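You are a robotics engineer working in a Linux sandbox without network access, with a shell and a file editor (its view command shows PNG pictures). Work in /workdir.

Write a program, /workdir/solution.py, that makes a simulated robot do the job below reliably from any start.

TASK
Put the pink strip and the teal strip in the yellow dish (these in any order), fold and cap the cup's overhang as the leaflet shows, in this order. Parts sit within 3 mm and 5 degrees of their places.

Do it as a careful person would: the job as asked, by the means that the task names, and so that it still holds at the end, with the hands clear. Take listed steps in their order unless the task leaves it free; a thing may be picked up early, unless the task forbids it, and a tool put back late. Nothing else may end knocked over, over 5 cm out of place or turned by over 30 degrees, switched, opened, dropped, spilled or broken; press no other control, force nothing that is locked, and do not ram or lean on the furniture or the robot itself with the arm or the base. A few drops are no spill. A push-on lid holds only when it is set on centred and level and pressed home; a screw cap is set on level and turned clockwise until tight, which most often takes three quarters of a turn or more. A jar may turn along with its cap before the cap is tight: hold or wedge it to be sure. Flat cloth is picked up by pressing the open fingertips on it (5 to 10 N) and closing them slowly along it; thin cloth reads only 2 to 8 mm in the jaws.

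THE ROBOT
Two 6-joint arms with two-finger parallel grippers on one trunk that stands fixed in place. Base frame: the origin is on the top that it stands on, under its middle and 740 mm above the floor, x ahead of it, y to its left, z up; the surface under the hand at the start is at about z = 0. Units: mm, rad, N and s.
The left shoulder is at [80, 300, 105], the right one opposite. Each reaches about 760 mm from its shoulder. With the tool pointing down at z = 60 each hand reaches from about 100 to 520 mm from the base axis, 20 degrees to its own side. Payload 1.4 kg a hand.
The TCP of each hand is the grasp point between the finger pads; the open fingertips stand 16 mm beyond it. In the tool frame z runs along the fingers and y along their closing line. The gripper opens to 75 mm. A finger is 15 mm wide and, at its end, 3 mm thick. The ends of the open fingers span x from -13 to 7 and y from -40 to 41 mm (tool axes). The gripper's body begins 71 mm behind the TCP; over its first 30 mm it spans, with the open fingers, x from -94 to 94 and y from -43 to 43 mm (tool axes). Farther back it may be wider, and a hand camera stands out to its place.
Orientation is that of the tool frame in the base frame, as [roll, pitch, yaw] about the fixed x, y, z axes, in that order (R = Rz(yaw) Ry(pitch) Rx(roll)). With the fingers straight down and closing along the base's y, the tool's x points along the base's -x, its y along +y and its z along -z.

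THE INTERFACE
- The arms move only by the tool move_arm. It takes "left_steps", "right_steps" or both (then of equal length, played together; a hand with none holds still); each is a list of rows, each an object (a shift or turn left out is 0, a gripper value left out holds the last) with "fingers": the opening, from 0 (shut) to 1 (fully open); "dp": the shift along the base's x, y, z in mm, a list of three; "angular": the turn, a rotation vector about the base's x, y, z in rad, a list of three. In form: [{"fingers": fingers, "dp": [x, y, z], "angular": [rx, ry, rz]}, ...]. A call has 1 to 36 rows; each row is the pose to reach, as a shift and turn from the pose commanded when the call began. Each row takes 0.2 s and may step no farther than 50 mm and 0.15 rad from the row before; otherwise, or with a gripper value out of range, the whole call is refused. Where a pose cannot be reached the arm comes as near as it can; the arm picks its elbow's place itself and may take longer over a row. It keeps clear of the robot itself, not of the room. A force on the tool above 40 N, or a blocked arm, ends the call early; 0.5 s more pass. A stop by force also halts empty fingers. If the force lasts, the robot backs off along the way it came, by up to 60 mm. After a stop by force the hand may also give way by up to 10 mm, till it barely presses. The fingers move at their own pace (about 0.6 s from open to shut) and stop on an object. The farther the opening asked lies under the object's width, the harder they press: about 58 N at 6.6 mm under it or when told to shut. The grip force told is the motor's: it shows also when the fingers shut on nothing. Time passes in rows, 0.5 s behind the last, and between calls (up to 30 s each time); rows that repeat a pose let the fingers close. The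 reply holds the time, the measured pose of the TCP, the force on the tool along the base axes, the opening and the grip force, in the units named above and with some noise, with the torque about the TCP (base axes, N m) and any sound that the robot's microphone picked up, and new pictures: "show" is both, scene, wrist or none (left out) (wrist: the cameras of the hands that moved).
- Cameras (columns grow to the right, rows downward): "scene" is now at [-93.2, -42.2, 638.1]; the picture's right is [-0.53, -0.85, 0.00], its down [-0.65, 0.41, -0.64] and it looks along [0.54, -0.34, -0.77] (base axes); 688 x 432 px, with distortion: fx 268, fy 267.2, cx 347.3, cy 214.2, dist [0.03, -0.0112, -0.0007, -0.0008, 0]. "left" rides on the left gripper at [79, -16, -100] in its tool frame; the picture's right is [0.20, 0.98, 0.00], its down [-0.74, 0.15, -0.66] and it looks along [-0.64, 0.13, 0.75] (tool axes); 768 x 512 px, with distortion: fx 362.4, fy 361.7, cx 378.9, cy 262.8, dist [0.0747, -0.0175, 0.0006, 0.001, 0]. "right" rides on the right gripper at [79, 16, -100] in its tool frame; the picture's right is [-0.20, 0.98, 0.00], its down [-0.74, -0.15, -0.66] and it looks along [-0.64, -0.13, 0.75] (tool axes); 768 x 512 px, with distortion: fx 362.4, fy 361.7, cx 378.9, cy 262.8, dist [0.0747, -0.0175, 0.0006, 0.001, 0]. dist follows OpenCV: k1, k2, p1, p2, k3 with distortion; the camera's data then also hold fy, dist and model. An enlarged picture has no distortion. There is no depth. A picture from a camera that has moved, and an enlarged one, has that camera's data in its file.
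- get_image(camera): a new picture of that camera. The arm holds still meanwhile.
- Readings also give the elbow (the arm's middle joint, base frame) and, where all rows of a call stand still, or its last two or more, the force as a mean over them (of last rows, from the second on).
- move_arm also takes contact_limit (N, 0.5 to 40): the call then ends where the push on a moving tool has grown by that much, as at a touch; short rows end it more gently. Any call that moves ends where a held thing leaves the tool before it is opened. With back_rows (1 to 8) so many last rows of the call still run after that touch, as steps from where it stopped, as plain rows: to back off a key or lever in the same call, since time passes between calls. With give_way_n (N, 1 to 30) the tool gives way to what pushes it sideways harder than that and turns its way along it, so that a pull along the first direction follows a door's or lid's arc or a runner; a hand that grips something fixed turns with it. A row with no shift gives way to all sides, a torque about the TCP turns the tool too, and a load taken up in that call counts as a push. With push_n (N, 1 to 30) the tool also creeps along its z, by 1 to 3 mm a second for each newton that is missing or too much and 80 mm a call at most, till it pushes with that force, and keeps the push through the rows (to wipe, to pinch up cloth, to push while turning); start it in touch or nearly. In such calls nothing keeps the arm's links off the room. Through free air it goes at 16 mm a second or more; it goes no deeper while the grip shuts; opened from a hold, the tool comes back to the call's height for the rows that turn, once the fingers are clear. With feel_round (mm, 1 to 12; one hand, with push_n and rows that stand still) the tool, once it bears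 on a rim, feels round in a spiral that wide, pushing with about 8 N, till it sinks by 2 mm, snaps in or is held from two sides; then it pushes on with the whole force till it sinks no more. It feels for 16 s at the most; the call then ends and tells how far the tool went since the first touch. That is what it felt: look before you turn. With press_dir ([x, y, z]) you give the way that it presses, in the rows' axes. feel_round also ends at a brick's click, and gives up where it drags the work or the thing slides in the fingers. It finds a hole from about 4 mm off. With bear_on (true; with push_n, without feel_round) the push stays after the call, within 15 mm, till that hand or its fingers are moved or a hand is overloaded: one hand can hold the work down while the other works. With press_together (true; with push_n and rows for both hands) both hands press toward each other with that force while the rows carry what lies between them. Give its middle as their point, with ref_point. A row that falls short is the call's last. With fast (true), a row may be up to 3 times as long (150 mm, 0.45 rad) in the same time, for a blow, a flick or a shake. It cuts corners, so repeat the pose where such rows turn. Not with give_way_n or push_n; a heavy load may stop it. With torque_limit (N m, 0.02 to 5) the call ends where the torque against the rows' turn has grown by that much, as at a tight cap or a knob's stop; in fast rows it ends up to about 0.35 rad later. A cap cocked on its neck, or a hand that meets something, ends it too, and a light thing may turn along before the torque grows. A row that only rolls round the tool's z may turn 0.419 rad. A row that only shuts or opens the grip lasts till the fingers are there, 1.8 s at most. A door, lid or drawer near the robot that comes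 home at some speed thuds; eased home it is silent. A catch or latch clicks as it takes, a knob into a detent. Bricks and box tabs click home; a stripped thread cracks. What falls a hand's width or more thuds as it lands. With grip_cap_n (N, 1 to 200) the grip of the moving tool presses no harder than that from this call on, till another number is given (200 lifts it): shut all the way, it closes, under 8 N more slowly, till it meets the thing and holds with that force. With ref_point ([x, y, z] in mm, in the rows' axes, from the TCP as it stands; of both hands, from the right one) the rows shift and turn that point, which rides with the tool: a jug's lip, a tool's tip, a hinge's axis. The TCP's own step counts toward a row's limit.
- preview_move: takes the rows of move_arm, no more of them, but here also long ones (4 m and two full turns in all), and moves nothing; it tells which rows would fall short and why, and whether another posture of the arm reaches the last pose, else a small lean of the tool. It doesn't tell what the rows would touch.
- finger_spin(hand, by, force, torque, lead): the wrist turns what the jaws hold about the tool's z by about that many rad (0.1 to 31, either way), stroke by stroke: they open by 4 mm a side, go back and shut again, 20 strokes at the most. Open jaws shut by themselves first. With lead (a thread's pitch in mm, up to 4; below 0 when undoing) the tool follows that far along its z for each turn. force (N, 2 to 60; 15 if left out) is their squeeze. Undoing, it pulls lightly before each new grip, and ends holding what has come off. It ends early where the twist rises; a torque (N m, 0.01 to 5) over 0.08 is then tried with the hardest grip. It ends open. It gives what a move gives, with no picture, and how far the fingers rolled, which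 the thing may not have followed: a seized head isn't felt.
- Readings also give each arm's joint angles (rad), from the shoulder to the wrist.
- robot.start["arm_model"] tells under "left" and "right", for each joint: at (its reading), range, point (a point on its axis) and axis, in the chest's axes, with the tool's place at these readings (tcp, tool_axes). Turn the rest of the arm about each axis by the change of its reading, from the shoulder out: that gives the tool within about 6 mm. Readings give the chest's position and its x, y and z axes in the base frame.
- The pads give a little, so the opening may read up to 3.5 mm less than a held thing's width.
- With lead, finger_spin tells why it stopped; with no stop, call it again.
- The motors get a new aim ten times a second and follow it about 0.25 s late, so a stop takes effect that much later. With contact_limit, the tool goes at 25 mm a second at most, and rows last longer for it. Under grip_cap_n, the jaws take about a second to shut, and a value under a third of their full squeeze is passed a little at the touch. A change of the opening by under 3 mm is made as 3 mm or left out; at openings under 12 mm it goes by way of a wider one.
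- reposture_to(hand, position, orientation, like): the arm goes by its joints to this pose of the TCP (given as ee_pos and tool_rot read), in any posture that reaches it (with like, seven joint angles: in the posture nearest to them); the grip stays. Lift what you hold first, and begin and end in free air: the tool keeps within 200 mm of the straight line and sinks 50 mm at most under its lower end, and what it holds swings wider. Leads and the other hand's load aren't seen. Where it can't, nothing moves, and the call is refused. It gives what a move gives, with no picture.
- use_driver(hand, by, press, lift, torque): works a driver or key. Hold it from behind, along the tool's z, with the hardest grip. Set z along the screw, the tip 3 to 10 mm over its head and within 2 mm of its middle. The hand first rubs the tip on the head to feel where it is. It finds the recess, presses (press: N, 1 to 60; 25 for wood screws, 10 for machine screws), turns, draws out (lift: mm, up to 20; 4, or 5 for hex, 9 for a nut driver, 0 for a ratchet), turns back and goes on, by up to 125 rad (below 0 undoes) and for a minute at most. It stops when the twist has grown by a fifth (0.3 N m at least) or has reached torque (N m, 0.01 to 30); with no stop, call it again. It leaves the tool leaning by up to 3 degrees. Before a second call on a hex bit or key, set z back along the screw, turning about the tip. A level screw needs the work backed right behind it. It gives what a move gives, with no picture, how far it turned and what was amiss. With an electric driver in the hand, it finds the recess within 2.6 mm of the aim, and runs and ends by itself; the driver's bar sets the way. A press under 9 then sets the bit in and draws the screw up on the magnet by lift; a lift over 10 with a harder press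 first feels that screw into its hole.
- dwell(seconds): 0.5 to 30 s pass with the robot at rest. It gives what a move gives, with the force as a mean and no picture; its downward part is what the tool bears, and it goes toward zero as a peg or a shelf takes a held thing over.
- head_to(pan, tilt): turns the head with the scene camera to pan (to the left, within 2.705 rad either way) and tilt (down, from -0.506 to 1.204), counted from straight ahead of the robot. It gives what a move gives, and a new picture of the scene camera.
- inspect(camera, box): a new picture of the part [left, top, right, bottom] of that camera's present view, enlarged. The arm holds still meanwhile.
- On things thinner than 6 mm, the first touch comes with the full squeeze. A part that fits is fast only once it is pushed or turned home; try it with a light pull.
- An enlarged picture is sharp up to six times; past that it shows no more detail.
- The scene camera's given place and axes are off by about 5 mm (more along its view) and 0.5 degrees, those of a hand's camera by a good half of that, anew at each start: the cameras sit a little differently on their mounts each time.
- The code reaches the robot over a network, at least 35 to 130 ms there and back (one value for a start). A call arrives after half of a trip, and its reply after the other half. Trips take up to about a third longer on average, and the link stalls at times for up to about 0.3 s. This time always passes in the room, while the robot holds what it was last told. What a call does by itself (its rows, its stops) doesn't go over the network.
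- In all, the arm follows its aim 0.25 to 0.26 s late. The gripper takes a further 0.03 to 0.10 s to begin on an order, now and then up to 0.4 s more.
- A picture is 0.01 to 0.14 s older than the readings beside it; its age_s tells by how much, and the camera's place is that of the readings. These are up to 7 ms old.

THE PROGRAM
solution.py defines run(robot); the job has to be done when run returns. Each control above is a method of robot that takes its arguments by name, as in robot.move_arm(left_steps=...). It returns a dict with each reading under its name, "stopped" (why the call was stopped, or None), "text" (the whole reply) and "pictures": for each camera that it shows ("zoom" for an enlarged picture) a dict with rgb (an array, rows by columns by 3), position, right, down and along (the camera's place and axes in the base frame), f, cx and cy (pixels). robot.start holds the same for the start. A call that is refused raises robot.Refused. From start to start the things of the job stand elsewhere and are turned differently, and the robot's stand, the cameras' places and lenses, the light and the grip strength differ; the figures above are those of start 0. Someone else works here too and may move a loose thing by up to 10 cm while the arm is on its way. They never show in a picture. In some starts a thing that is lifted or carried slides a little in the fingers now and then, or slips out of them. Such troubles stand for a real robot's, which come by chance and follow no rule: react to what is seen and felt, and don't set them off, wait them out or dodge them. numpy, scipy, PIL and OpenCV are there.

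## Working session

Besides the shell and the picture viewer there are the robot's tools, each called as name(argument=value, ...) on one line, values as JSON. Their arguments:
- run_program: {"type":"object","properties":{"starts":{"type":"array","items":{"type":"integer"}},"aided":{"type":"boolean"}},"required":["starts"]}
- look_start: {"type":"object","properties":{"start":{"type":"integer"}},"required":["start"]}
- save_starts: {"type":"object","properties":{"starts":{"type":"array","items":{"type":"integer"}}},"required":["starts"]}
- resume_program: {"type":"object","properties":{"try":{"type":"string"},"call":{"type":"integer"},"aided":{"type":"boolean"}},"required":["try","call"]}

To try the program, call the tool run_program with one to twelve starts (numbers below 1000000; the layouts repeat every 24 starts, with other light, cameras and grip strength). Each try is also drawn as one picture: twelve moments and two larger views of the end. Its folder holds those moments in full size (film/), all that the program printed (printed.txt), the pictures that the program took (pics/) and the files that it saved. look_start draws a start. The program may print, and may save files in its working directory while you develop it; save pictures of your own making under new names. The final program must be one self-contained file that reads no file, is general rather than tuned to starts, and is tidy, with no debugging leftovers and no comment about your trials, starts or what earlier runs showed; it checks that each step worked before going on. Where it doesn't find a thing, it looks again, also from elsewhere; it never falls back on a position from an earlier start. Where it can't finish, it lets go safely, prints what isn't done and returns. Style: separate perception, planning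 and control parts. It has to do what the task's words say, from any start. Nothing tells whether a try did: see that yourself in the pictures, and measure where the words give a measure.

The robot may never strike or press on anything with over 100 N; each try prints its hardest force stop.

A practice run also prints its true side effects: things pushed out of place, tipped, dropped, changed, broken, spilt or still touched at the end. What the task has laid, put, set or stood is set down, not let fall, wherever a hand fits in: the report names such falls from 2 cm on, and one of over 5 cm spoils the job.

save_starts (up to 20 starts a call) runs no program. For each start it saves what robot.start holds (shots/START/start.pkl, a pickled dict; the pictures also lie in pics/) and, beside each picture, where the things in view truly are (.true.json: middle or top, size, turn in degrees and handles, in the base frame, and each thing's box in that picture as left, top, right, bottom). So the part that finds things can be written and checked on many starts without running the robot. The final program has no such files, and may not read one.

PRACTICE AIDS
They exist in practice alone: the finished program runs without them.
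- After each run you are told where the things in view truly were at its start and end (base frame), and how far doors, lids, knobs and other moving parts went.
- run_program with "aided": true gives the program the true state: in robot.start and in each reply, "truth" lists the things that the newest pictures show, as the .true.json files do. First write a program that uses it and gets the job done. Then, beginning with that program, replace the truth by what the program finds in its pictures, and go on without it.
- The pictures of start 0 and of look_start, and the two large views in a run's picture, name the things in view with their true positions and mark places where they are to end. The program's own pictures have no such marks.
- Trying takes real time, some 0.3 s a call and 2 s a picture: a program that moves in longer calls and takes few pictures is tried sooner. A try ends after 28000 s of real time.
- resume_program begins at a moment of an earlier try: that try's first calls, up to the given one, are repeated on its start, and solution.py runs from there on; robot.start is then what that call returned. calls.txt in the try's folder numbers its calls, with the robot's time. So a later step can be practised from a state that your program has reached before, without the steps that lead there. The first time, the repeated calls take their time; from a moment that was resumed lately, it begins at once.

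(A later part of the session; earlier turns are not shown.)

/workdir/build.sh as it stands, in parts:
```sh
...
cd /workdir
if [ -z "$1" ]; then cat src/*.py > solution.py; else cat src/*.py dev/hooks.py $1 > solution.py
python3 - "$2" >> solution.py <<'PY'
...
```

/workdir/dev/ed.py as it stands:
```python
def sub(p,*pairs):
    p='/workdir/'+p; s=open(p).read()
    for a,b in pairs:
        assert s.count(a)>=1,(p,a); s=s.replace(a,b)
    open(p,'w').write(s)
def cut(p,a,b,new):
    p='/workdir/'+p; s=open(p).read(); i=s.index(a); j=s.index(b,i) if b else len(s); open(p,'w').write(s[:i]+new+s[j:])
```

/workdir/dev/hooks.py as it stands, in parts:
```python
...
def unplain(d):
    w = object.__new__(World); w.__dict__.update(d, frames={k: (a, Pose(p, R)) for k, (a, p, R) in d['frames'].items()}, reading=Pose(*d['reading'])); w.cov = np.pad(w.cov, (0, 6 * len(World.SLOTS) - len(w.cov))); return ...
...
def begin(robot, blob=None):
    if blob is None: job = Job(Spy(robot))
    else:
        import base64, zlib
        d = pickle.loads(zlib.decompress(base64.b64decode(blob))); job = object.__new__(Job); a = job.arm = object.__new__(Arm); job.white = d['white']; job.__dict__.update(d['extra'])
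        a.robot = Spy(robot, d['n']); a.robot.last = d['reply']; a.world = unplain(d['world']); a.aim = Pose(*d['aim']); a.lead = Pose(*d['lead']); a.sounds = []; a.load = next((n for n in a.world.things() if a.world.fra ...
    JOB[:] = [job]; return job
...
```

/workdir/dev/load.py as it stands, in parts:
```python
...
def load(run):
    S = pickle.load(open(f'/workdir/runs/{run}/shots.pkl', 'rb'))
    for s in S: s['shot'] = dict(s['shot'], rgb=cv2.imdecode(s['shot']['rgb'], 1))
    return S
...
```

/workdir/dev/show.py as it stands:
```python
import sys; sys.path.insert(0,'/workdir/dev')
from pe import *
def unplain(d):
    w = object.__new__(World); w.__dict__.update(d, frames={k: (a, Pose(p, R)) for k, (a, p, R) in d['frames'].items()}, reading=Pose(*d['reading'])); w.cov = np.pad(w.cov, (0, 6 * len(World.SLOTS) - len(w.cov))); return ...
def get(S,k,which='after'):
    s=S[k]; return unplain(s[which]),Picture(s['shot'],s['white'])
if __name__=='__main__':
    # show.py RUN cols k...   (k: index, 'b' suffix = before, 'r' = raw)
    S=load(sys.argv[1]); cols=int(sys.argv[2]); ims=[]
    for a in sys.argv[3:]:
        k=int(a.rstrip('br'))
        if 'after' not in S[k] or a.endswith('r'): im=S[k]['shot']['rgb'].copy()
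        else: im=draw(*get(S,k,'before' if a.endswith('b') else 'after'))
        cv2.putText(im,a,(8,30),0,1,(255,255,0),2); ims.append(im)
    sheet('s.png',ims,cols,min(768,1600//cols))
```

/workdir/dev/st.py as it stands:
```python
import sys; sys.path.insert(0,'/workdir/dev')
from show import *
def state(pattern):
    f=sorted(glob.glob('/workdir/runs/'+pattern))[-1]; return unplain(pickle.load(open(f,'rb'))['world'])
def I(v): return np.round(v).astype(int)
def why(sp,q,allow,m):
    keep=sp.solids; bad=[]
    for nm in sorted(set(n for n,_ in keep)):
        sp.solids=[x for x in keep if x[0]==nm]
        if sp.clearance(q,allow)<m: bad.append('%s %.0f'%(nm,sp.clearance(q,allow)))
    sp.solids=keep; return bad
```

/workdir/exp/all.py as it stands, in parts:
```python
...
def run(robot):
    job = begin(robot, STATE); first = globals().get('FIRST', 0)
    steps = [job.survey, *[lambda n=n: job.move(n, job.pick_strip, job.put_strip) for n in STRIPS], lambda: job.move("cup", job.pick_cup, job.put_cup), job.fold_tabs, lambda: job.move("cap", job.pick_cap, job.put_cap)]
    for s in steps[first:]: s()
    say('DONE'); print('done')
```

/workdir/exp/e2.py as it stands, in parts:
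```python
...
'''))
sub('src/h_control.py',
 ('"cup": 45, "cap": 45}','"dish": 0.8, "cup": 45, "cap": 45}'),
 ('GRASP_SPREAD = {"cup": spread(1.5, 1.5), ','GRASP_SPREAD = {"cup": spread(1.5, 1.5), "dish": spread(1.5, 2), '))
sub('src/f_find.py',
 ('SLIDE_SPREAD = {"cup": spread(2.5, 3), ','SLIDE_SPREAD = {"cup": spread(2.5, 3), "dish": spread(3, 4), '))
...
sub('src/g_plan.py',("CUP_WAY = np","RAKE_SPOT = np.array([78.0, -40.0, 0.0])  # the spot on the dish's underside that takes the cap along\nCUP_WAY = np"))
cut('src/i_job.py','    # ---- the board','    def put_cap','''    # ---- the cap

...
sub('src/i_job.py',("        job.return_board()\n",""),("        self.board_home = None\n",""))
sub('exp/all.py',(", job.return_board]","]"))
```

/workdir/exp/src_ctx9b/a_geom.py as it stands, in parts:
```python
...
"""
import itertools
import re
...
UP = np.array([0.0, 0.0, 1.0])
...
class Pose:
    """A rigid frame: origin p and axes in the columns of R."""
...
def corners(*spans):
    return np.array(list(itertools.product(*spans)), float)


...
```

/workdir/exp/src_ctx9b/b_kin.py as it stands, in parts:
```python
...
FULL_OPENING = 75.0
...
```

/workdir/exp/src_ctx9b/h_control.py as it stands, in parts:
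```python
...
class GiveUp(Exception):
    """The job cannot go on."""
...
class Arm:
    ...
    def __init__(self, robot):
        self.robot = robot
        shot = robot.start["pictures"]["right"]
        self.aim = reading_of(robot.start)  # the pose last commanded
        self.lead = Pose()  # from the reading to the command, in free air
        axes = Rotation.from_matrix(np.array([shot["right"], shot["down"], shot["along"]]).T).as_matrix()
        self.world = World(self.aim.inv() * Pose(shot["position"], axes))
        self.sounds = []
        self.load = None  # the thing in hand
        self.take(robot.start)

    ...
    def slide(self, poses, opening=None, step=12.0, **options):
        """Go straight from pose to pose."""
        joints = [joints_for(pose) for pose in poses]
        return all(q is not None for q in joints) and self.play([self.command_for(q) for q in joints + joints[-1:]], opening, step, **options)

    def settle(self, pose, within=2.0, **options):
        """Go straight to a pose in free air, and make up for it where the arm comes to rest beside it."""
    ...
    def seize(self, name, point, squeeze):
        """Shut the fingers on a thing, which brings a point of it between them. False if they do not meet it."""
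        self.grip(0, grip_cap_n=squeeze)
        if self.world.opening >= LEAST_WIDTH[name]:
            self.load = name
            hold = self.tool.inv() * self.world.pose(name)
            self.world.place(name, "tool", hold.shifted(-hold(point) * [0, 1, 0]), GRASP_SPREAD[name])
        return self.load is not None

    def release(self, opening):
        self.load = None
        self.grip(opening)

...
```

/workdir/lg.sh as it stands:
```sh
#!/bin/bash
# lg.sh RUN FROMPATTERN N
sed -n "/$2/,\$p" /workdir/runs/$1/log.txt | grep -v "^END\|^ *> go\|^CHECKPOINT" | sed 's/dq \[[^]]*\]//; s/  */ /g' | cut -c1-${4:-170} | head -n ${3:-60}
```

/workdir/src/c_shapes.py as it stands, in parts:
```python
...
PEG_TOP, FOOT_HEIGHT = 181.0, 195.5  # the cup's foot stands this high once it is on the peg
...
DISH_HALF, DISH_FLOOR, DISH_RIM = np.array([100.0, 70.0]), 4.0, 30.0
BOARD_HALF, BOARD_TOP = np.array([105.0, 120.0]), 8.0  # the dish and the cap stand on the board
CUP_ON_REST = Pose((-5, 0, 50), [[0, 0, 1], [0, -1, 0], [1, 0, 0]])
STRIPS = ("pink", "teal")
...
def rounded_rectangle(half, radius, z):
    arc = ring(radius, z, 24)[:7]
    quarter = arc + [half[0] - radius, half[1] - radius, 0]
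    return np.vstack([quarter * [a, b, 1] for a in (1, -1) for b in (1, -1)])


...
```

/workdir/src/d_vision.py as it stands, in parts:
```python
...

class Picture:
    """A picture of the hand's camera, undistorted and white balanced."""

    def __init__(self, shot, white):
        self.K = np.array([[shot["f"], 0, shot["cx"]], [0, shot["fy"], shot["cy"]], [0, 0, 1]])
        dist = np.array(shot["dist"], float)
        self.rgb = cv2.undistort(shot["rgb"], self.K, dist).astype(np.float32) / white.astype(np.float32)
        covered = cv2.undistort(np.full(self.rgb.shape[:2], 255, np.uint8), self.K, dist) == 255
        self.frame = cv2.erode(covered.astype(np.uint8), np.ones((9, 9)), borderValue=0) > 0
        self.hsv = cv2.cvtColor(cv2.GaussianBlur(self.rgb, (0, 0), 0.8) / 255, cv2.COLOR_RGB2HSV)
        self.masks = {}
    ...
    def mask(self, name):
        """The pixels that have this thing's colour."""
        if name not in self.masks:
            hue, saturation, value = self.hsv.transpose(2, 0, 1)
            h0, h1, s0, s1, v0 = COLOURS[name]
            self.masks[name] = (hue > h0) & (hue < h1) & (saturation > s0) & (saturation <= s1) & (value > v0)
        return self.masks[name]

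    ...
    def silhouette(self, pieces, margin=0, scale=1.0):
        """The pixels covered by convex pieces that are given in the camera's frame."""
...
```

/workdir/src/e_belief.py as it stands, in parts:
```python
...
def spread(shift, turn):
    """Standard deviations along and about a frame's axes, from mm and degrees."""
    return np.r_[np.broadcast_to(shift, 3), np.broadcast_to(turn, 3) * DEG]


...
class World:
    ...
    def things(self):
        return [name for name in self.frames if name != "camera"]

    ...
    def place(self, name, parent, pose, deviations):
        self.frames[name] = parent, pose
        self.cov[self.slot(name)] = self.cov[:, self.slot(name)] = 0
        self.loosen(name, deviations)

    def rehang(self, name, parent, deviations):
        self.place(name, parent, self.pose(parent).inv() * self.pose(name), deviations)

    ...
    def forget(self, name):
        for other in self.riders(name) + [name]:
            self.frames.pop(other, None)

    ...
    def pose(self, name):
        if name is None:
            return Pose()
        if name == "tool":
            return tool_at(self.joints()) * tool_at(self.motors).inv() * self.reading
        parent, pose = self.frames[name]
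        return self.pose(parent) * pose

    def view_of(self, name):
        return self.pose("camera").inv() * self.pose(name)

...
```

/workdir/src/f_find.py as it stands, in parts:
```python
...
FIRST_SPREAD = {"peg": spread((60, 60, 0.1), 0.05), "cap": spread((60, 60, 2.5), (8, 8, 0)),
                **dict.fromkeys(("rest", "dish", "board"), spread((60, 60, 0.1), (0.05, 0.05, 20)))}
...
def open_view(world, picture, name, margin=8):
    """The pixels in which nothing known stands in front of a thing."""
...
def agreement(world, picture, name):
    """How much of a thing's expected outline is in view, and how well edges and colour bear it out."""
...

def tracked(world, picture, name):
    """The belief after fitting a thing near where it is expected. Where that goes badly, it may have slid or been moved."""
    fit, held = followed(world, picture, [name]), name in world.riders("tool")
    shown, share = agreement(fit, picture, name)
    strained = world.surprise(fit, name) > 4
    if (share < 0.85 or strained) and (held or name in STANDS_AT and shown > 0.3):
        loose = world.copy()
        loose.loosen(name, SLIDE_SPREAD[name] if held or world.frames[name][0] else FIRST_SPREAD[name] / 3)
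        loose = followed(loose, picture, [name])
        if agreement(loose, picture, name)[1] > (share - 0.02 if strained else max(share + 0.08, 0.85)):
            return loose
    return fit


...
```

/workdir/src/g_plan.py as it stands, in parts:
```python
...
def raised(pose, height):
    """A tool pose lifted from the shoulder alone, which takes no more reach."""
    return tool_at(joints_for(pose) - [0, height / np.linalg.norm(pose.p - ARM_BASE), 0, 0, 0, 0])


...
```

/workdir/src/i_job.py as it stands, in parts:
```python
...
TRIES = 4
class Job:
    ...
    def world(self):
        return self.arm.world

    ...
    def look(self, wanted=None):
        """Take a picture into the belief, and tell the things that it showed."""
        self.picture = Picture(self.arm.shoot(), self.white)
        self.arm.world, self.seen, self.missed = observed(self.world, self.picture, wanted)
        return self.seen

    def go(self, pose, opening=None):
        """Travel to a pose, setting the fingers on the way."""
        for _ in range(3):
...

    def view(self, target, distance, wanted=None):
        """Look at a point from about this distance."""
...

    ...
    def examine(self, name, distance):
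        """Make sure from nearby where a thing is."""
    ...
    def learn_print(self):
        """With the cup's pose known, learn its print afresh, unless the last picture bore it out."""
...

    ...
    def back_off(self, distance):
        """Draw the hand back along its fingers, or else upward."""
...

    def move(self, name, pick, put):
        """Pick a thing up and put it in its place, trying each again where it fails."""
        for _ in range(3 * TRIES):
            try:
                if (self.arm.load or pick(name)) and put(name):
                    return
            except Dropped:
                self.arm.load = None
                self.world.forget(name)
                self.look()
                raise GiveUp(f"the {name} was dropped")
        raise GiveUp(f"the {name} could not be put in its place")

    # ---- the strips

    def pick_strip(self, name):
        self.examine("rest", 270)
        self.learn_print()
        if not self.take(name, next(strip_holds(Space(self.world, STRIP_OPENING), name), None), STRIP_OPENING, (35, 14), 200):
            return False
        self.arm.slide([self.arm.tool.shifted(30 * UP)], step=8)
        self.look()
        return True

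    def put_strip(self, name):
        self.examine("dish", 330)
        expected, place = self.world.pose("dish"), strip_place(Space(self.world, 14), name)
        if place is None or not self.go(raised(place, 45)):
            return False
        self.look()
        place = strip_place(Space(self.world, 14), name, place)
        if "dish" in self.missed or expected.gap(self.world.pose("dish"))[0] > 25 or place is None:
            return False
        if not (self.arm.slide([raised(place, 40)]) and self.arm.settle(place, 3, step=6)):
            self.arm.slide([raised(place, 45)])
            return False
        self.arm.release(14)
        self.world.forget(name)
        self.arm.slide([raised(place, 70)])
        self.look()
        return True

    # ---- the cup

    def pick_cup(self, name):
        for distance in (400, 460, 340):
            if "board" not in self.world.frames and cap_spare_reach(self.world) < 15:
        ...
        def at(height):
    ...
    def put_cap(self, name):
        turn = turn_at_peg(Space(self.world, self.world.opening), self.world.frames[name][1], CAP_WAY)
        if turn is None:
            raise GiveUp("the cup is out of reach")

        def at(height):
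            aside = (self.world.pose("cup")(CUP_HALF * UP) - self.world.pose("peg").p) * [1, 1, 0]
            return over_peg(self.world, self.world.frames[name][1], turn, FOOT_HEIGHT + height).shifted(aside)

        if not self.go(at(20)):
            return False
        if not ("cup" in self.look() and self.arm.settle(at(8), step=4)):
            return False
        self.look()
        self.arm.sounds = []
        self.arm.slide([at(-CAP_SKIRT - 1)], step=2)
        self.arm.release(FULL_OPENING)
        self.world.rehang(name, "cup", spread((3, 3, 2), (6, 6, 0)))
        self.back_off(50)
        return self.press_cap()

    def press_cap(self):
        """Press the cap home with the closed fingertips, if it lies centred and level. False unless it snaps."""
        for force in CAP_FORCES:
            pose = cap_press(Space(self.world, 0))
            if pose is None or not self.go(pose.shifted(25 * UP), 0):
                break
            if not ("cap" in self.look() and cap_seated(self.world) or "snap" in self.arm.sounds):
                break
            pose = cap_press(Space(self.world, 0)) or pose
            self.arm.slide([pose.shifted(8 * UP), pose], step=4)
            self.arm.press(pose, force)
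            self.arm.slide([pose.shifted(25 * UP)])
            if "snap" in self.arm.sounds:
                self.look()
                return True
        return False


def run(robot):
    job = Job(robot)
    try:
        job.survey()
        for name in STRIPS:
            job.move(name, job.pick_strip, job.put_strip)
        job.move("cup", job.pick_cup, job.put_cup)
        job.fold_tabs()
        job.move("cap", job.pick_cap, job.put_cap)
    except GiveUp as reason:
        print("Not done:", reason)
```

View /workdir/view/s.png

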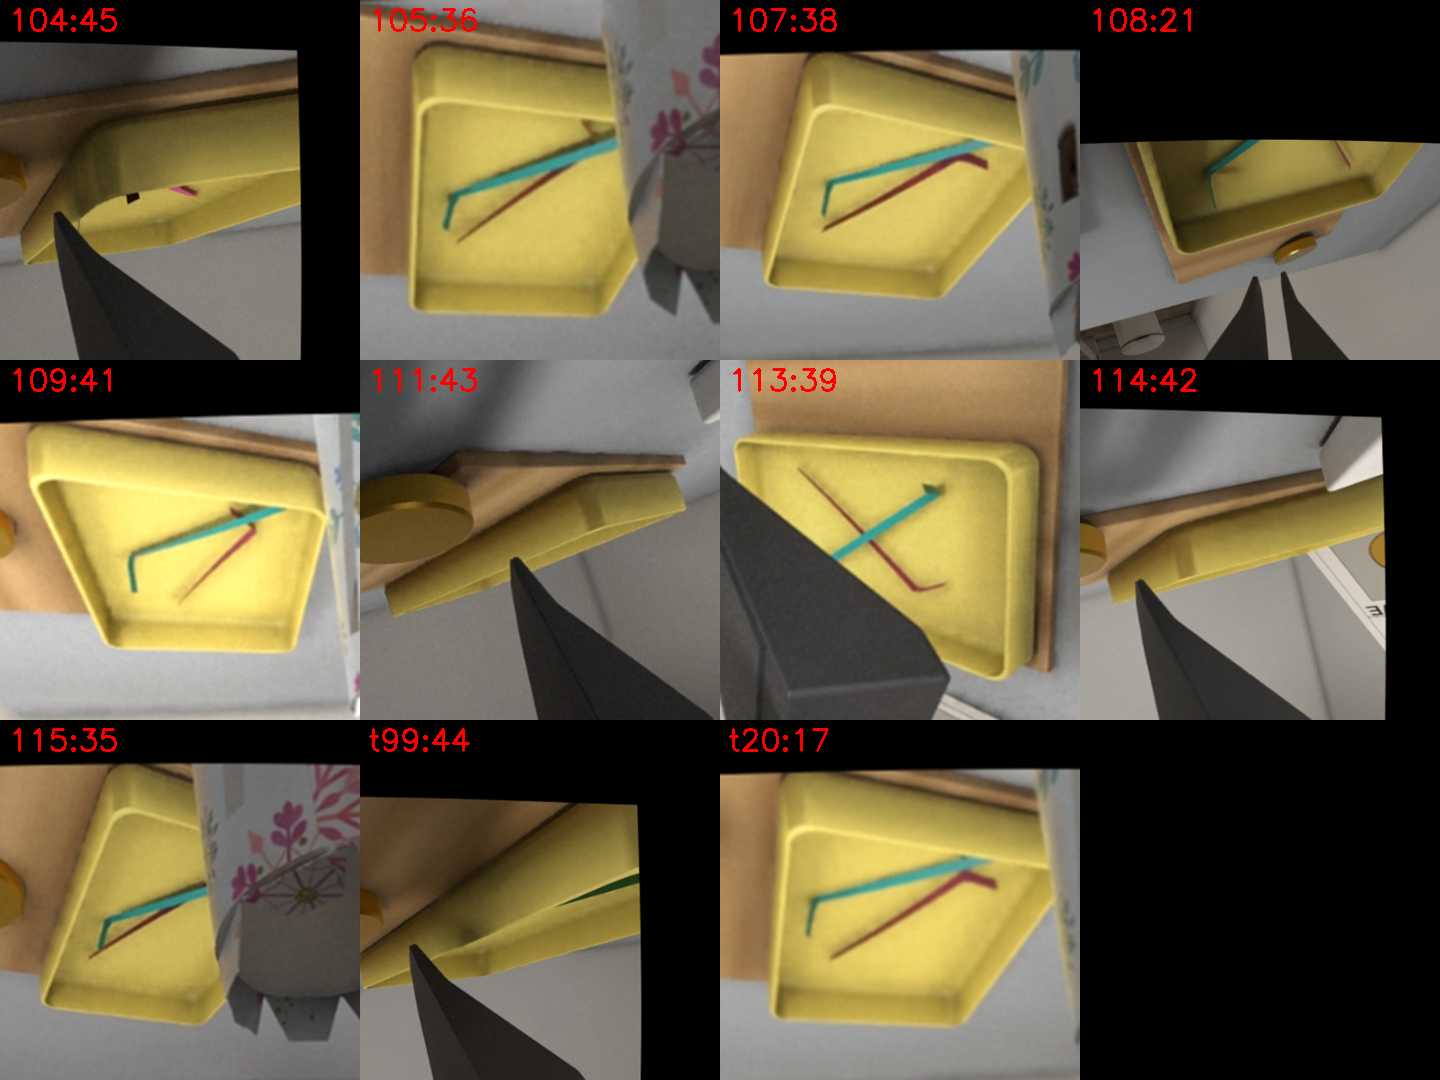

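```bash
cd /workdir && export PYTHONPATH=$PYTHONPATH:dev && cat > exp/t_indish.py <<'E'
from st import *
ims=[]
for run in sorted(glob.glob('/workdir/runs/046_*'))+sorted(glob.glob('/workdir/runs/027_*'))[:6]:
    run=run.split('/')[-1]; S=load(run)
    for k in range(len(S)):
        if 'after' not in S[k]: continue
        w=unplain(S[k]['after'])
        if 'pink' not in w.frames and 'teal' in w.frames and w.frames['teal'][0]=='tool':
            w,p=get(S,k)
            if agreement(w,p,'dish')[0]<0.5 or np.linalg.norm(w.view_of('dish').p)>420: continue
            sh=p.silhouette([w.view_of('dish')(corners((-92,92),(-62,62),(4,)))])&open_view(w,p,'dish')
            h,s,v=p.hsv.transpose(2,0,1)
            wide=sh&((h>315)|(h<25))&(s>0.28)
            print(run,k,'narrow',(p.mask('pink')&sh).sum(),'wide',wide.sum(),'hue',I(np.percentile((h[wide]+60)%360-60,(10,50,90))) if wide.any() else '', 'sat',np.percentile(s[wide],50).round(2) if wide.any() else '')
            break
E
python3 exp/t_indish.py
```

```text
046_start104 20 narrow 357 wide 814 hue [-22 -10  18] sat 0.5
046_start105 20 narrow 0 wide 71 hue [15 21 24] sat 0.61
046_start107 19 narrow 139 wide 625 hue [-17   1  21] sat 0.47
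046_start108 19 narrow 0 wide 165 hue [12 20 24] sat 0.57
046_start109 19 narrow 0 wide 271 hue [ 3 17 24] sat 0.58
046_start111 20 narrow 0 wide 144 hue [ 9 17 24] sat 0.63
046_start113 28 narrow 0 wide 169 hue [ 9 19 24] sat 0.58
046_start114 19 narrow 0 wide 92 hue [ 3 11 22] sat 0.58
046_start115 19 narrow 0 wide 145 hue [10 18 23] sat 0.64
046_start99 19 narrow 0 wide 331 hue [ 3 17 24] sat 0.61
027_start49 19 narrow 0 wide 90 hue [13 20 24] sat 0.61
027_start50 20 narrow 0 wide 82 hue [11 18 24] sat 0.58
027_start51 19 narrow 0 wide 414 hue [-1 14 23] sat 0.57
027_start53 19 narrow 0 wide 389 hue [ 4 15 23] sat 0.6
```

```bash
cd /workdir && ./lg.sh 046_start105 "put_cap" 26 130 | sed 's/ t[0-9]* r/ r/' | grep -v "examine\|reach cap\|< reach\|< take\|< pick"; for r in 99 104 105 107 108 109 111 113 114 115; do echo $r $(grep -o "< [a-z_]* False\|> search [a-z]*\|STOPPED.*" runs/046_start$r/log.txt | grep -v "reach\|take" | cut -c1-40 | sort | uniq -c | tr -s ' \n' ' '); done
```

```text
 > put_cap cap
 #128 r24 p [ 475.9 -132. 226.7] w 58.8/21 F [2. 2. 2.] off [ 0.7 -0.6 -1.4] 
 pic 49 #129 dish(2.4,0.2) cap(0.1,0.1) cup(1.7,0.4) 
 #130 r4 p [ 474.3 -132. 214.7] w 58.8/22 F [4. 0. 2.] off [ 0. -1.2 -1.9] 
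 pic 50 #131 dish(1.2,0.1) cap(0.0,0.0) cup(0.8,0.2) 
 #132 r8 p [ 477. -130.6 206.5] w 58.8/21 F [0. 1. 5.] off [3. 0.1 3.6] 
 #133 r4 p [ 476.6 -131.5 205.1] w 74.7/0 F [-1. -0. 2.] off [ 2.6 -0.8 2.2] 
 > back_off 50
 #134 r6 p [ 444.2 -145. 241. ] w 74.7/0 F [-2. -1. -3.] off [ 0.4 -1. -0.1] 
 > press_cap
 #135 r13 p [ 478.8 -130.7 243.7] w 11.4/0 F [6. 2. 5.] off [ 0.4 -0.7 -1.7] 
 pic 51 #136 dish(2.5,0.4) cap(2.2,9.2) cup(2.2,0.5) 
 < press_cap False
 < put_cap False
 > pick_cap cap
 #137 r19 p [ 415.8 -174.8 281.8] w 0.0/6 F [-4. 1. -3.] off [-0.2 -0.5 -1.3] 
 pic 52 #138 dish(3.6,0.4) cap(1.5,0.4) 
 > take cap 72.0 25
 #139 r19 p [ 456.7 -138.6 241.1] w 71.7/0 F [-3. -2. -2.] off [-0.1 -0.6 -0.4] 
 pic 53 #140 dish(3.3,0.4) cap(2.0,0.4) cup(2.2,0.4) 
 #141 r2 p [ 456.2 -138.8 239.5] w 71.7/0 F [-2. -2. -2.] off [ 0.9 -0.5 -1. ] 
 pic 54 #142 dish(0.7,0.1) cap(0.4,0.1) cup(0.4,0.0) 
 #143 r5 p [ 466.1 -134.2 222.5] w 71.7/0 F [ 0. -1. 1.] off [-0.7 -0.8 -0.1] 
 pic 55 #144 dish(1.0,0.2) cap(0.4,0.1) cup(0.5,0.2) 
99
104 1 < press_cap False 1 < put_cap False
105 1 < press_cap False 1 < put_cap False 1 STOPPED stopped in row 25 (right hand):
107 1 < fold_tab False 1 STOPPED stopped in row 25 (right hand):
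108 1 < pick_cap False 11 < put_cap False
109
111 1 STOPPED stopped in row 23 (right hand):
113 1 < fold_tab False 12 < pick_cap False 2 > search cap 1 > search rest 1 STOPPED stopped in row 24 (right hand):
114 12 < put_cap False 1 STOPPED stopped in row 25 (right hand):
115
```

```bash
cd /workdir && export PYTHONPATH=$PYTHONPATH:dev && python3 - <<'E'
from ed import *
J='src/i_job.py'; F='src/f_find.py'
sub(F,('''def tracked(world''','''def lies_in_dish(world, picture, name):
    """Whether a strip's tint shows within the dish's rim."""
    rim = world.view_of("dish")(rounded_rectangle(DISH_HALF - 6, 13, DISH_RIM))
    hue, saturation, _ = picture.hsv[picture.silhouette([rim]) & open_view(world, picture, "dish")].T
    first, last = TINTS[name]
    return (((hue - first) % 360 < last - first) & (saturation > 0.25)).sum() > 25


def tracked(world'''))
sub('src/d_vision.py',('''

class Picture''','''TINTS = {"pink": (-45, 30), "teal": (85, 195)}  # the hues of a strip where it blends with the yellow dish


class Picture'''))
sub('src/h_control.py',('''        self.load = None  # the thing in hand
''','''        self.load, self.source = None, None  # the thing in hand, and the tool's pose at which it was taken
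'''),('            self.load = name\n','            self.load, self.source = name, self.tool\n'))
sub(J,('''        self.arm.slide([raised(place, 70)])
        self.look()
        return True
''','''        self.arm.slide([raised(place, 70)])
        return self.shows_in_dish(name)

    def shows_in_dish(self, name):
        dish = self.world.pose("dish")
        views = (self.view(dish((along, 0, 0)), distance, "dish") for along, distance in ((0, 300), (-50, 260), (50, 260), (0, 380)))
        return any("dish" in seen and lies_in_dish(self.world, self.picture, name) for seen in views)
'''),
('''        if not ("cup" in self.look() and self.arm.settle(at(8), step=4)):
            return False
        self.look()
''','''        if "cup" not in self.look():
            self.learn_print()
            return False
        for height in (9, 4):
            if not self.arm.settle(at(height), 1.3, step=4):
                return False
            self.look()
'''),
('''            if "snap" in self.arm.sounds:
                self.look()
                return True
''','''            if "snap" in self.arm.sounds:
                return True
'''),
('''    def pick_strip(self, name):
''','''    def pick_strip(self, name):
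        if name not in self.world.frames:
            raise GiveUp(f"the {name} strip is lost")
'''))
cut(J,'    def move(self','    # ---- the strips','''    def move(self, name, pick, put):
        """Pick a thing up and put it in its place, trying each again where it fails."""
        for _ in range(3 * TRIES):
            try:
                if (self.arm.load or pick(name)) and put(name):
                    return
            except Dropped:
                self.recover(name)
        raise GiveUp(f"the {name} could not be put in its place")

    def recover(self, name):
        """Find out where a thing went that slipped from the fingers."""
        below = self.world.pose(name).p * [1, 1, 0]
        self.arm.release(FULL_OPENING)
        self.world.forget(name)
        if name == "cap":
            self.world.place(name, None, Pose(below + BOARD_TOP * UP), FIRST_SPREAD[name])
        elif name == "cup":
            self.world.place(name, "rest", CUP_ON_REST, spread((0.5, 0.5, 8), (0.3, 0.3, 15)))
            self.examine("rest", 270)
            if name not in self.seen:
                raise GiveUp("the cup slipped from the fingers and is not back on its rest")

    def withdraw(self):
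        """Put back what the hand may still hold, and take the hand well away from all things."""
        with contextlib.suppress(Dropped):
            if self.arm.load and self.go(raised(self.arm.source, 40)):
                self.arm.slide([self.arm.source], contact_limit=10)
                self.world.rehang(self.arm.load, None, spread(5, 5))
                self.arm.release(min(self.world.opening + 20, FULL_OPENING))
                self.back_off(50)
            if "peg" in self.world.frames:
                self.view(self.world.pose("peg")(PEG_TOP * UP), 320)

''')
cut(J,'def run(robot)',None,'''def run(robot):
    job = Job(robot)
    steps = {"finding the things": job.survey,
             "the pink strip into the dish": lambda: job.move("pink", job.pick_strip, job.put_strip),
             "the teal strip into the dish": lambda: job.move("teal", job.pick_strip, job.put_strip),
             "the cup onto the peg": lambda: job.move("cup", job.pick_cup, job.put_cup),
             "folding the tabs": job.fold_tabs,
             "the cap onto the cup": lambda: job.move("cap", job.pick_cap, job.put_cap)}
    try:
        for label in list(steps):
            steps[label]()
            del steps[label]
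    except (GiveUp, robot.Refused) as reason:
        print(f"Stopped: {reason}. Not done: {'; '.join(steps)}.")
    job.withdraw()
''')
sub('src/a_geom.py',('import itertools','import contextlib\nimport itertools'))
sub('dev/hooks.py',("a.reply = d['reply']","a.reply = d['reply']; a.source = a.tool"))
sub('exp/all.py',("    for s in steps[first:]: s()\n","    try:\n        for s in steps[first:]: s()\n    finally: job.withdraw()\n"))
E
./build.sh exp/all.py; cat > exp/t_indish.py <<'E'
from st import *
for run in sorted(glob.glob('/workdir/runs/046_*'))+sorted(glob.glob('/workdir/runs/027_*')):
    run=run.split('/')[-1]; S=load(run); o=[]
    for k in range(len(S)):
        if 'after' not in S[k]: continue
        w=unplain(S[k]['after'])
        if 'dish' not in w.frames or 'rest' not in w.frames or np.linalg.norm(w.view_of('dish').p)>440: continue
        w,p=get(S,k)
        if agreement(w,p,'dish')[0]<0.55: continue
        o.append(' '.join(('%s%s'%(n[0],'?' if n in w.frames else '!') if lies_in_dish(w,p,n)==(n in w.frames) else '.') for n in STRIPS).replace(' ',''))
    print(run,' '.join(o))
E
python3 exp/t_indish.py
```

```text
046_start104 .. ..
046_start105 .. .. p!.
046_start107 .. ..
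046_start108 .. .. ..
046_start109 .. .. .. .. ..
046_start111 .. .. p!t! p!t! p!t! p!t! p!t!
046_start113 .. .. .. ..
046_start114 .. .. .. p!t! p!t!
046_start115 .. ..
046_start99 .. .. ..
027_start49 .. .. ..
027_start50 .. .. .. p!.
027_start51 .. .. ..
027_start53 .. .. .. .. p!t! p!t! p!t! p!t! p!t! ..
027_start54 ..
027_start58 ..
027_start59 .. ..
027_start60 .. .. .. ..
027_start62 .. .. p!t! p!t! p!t! p!t! ..
027_start63 .. .. p!t! p!t! p!t! p!t! p!t!
```

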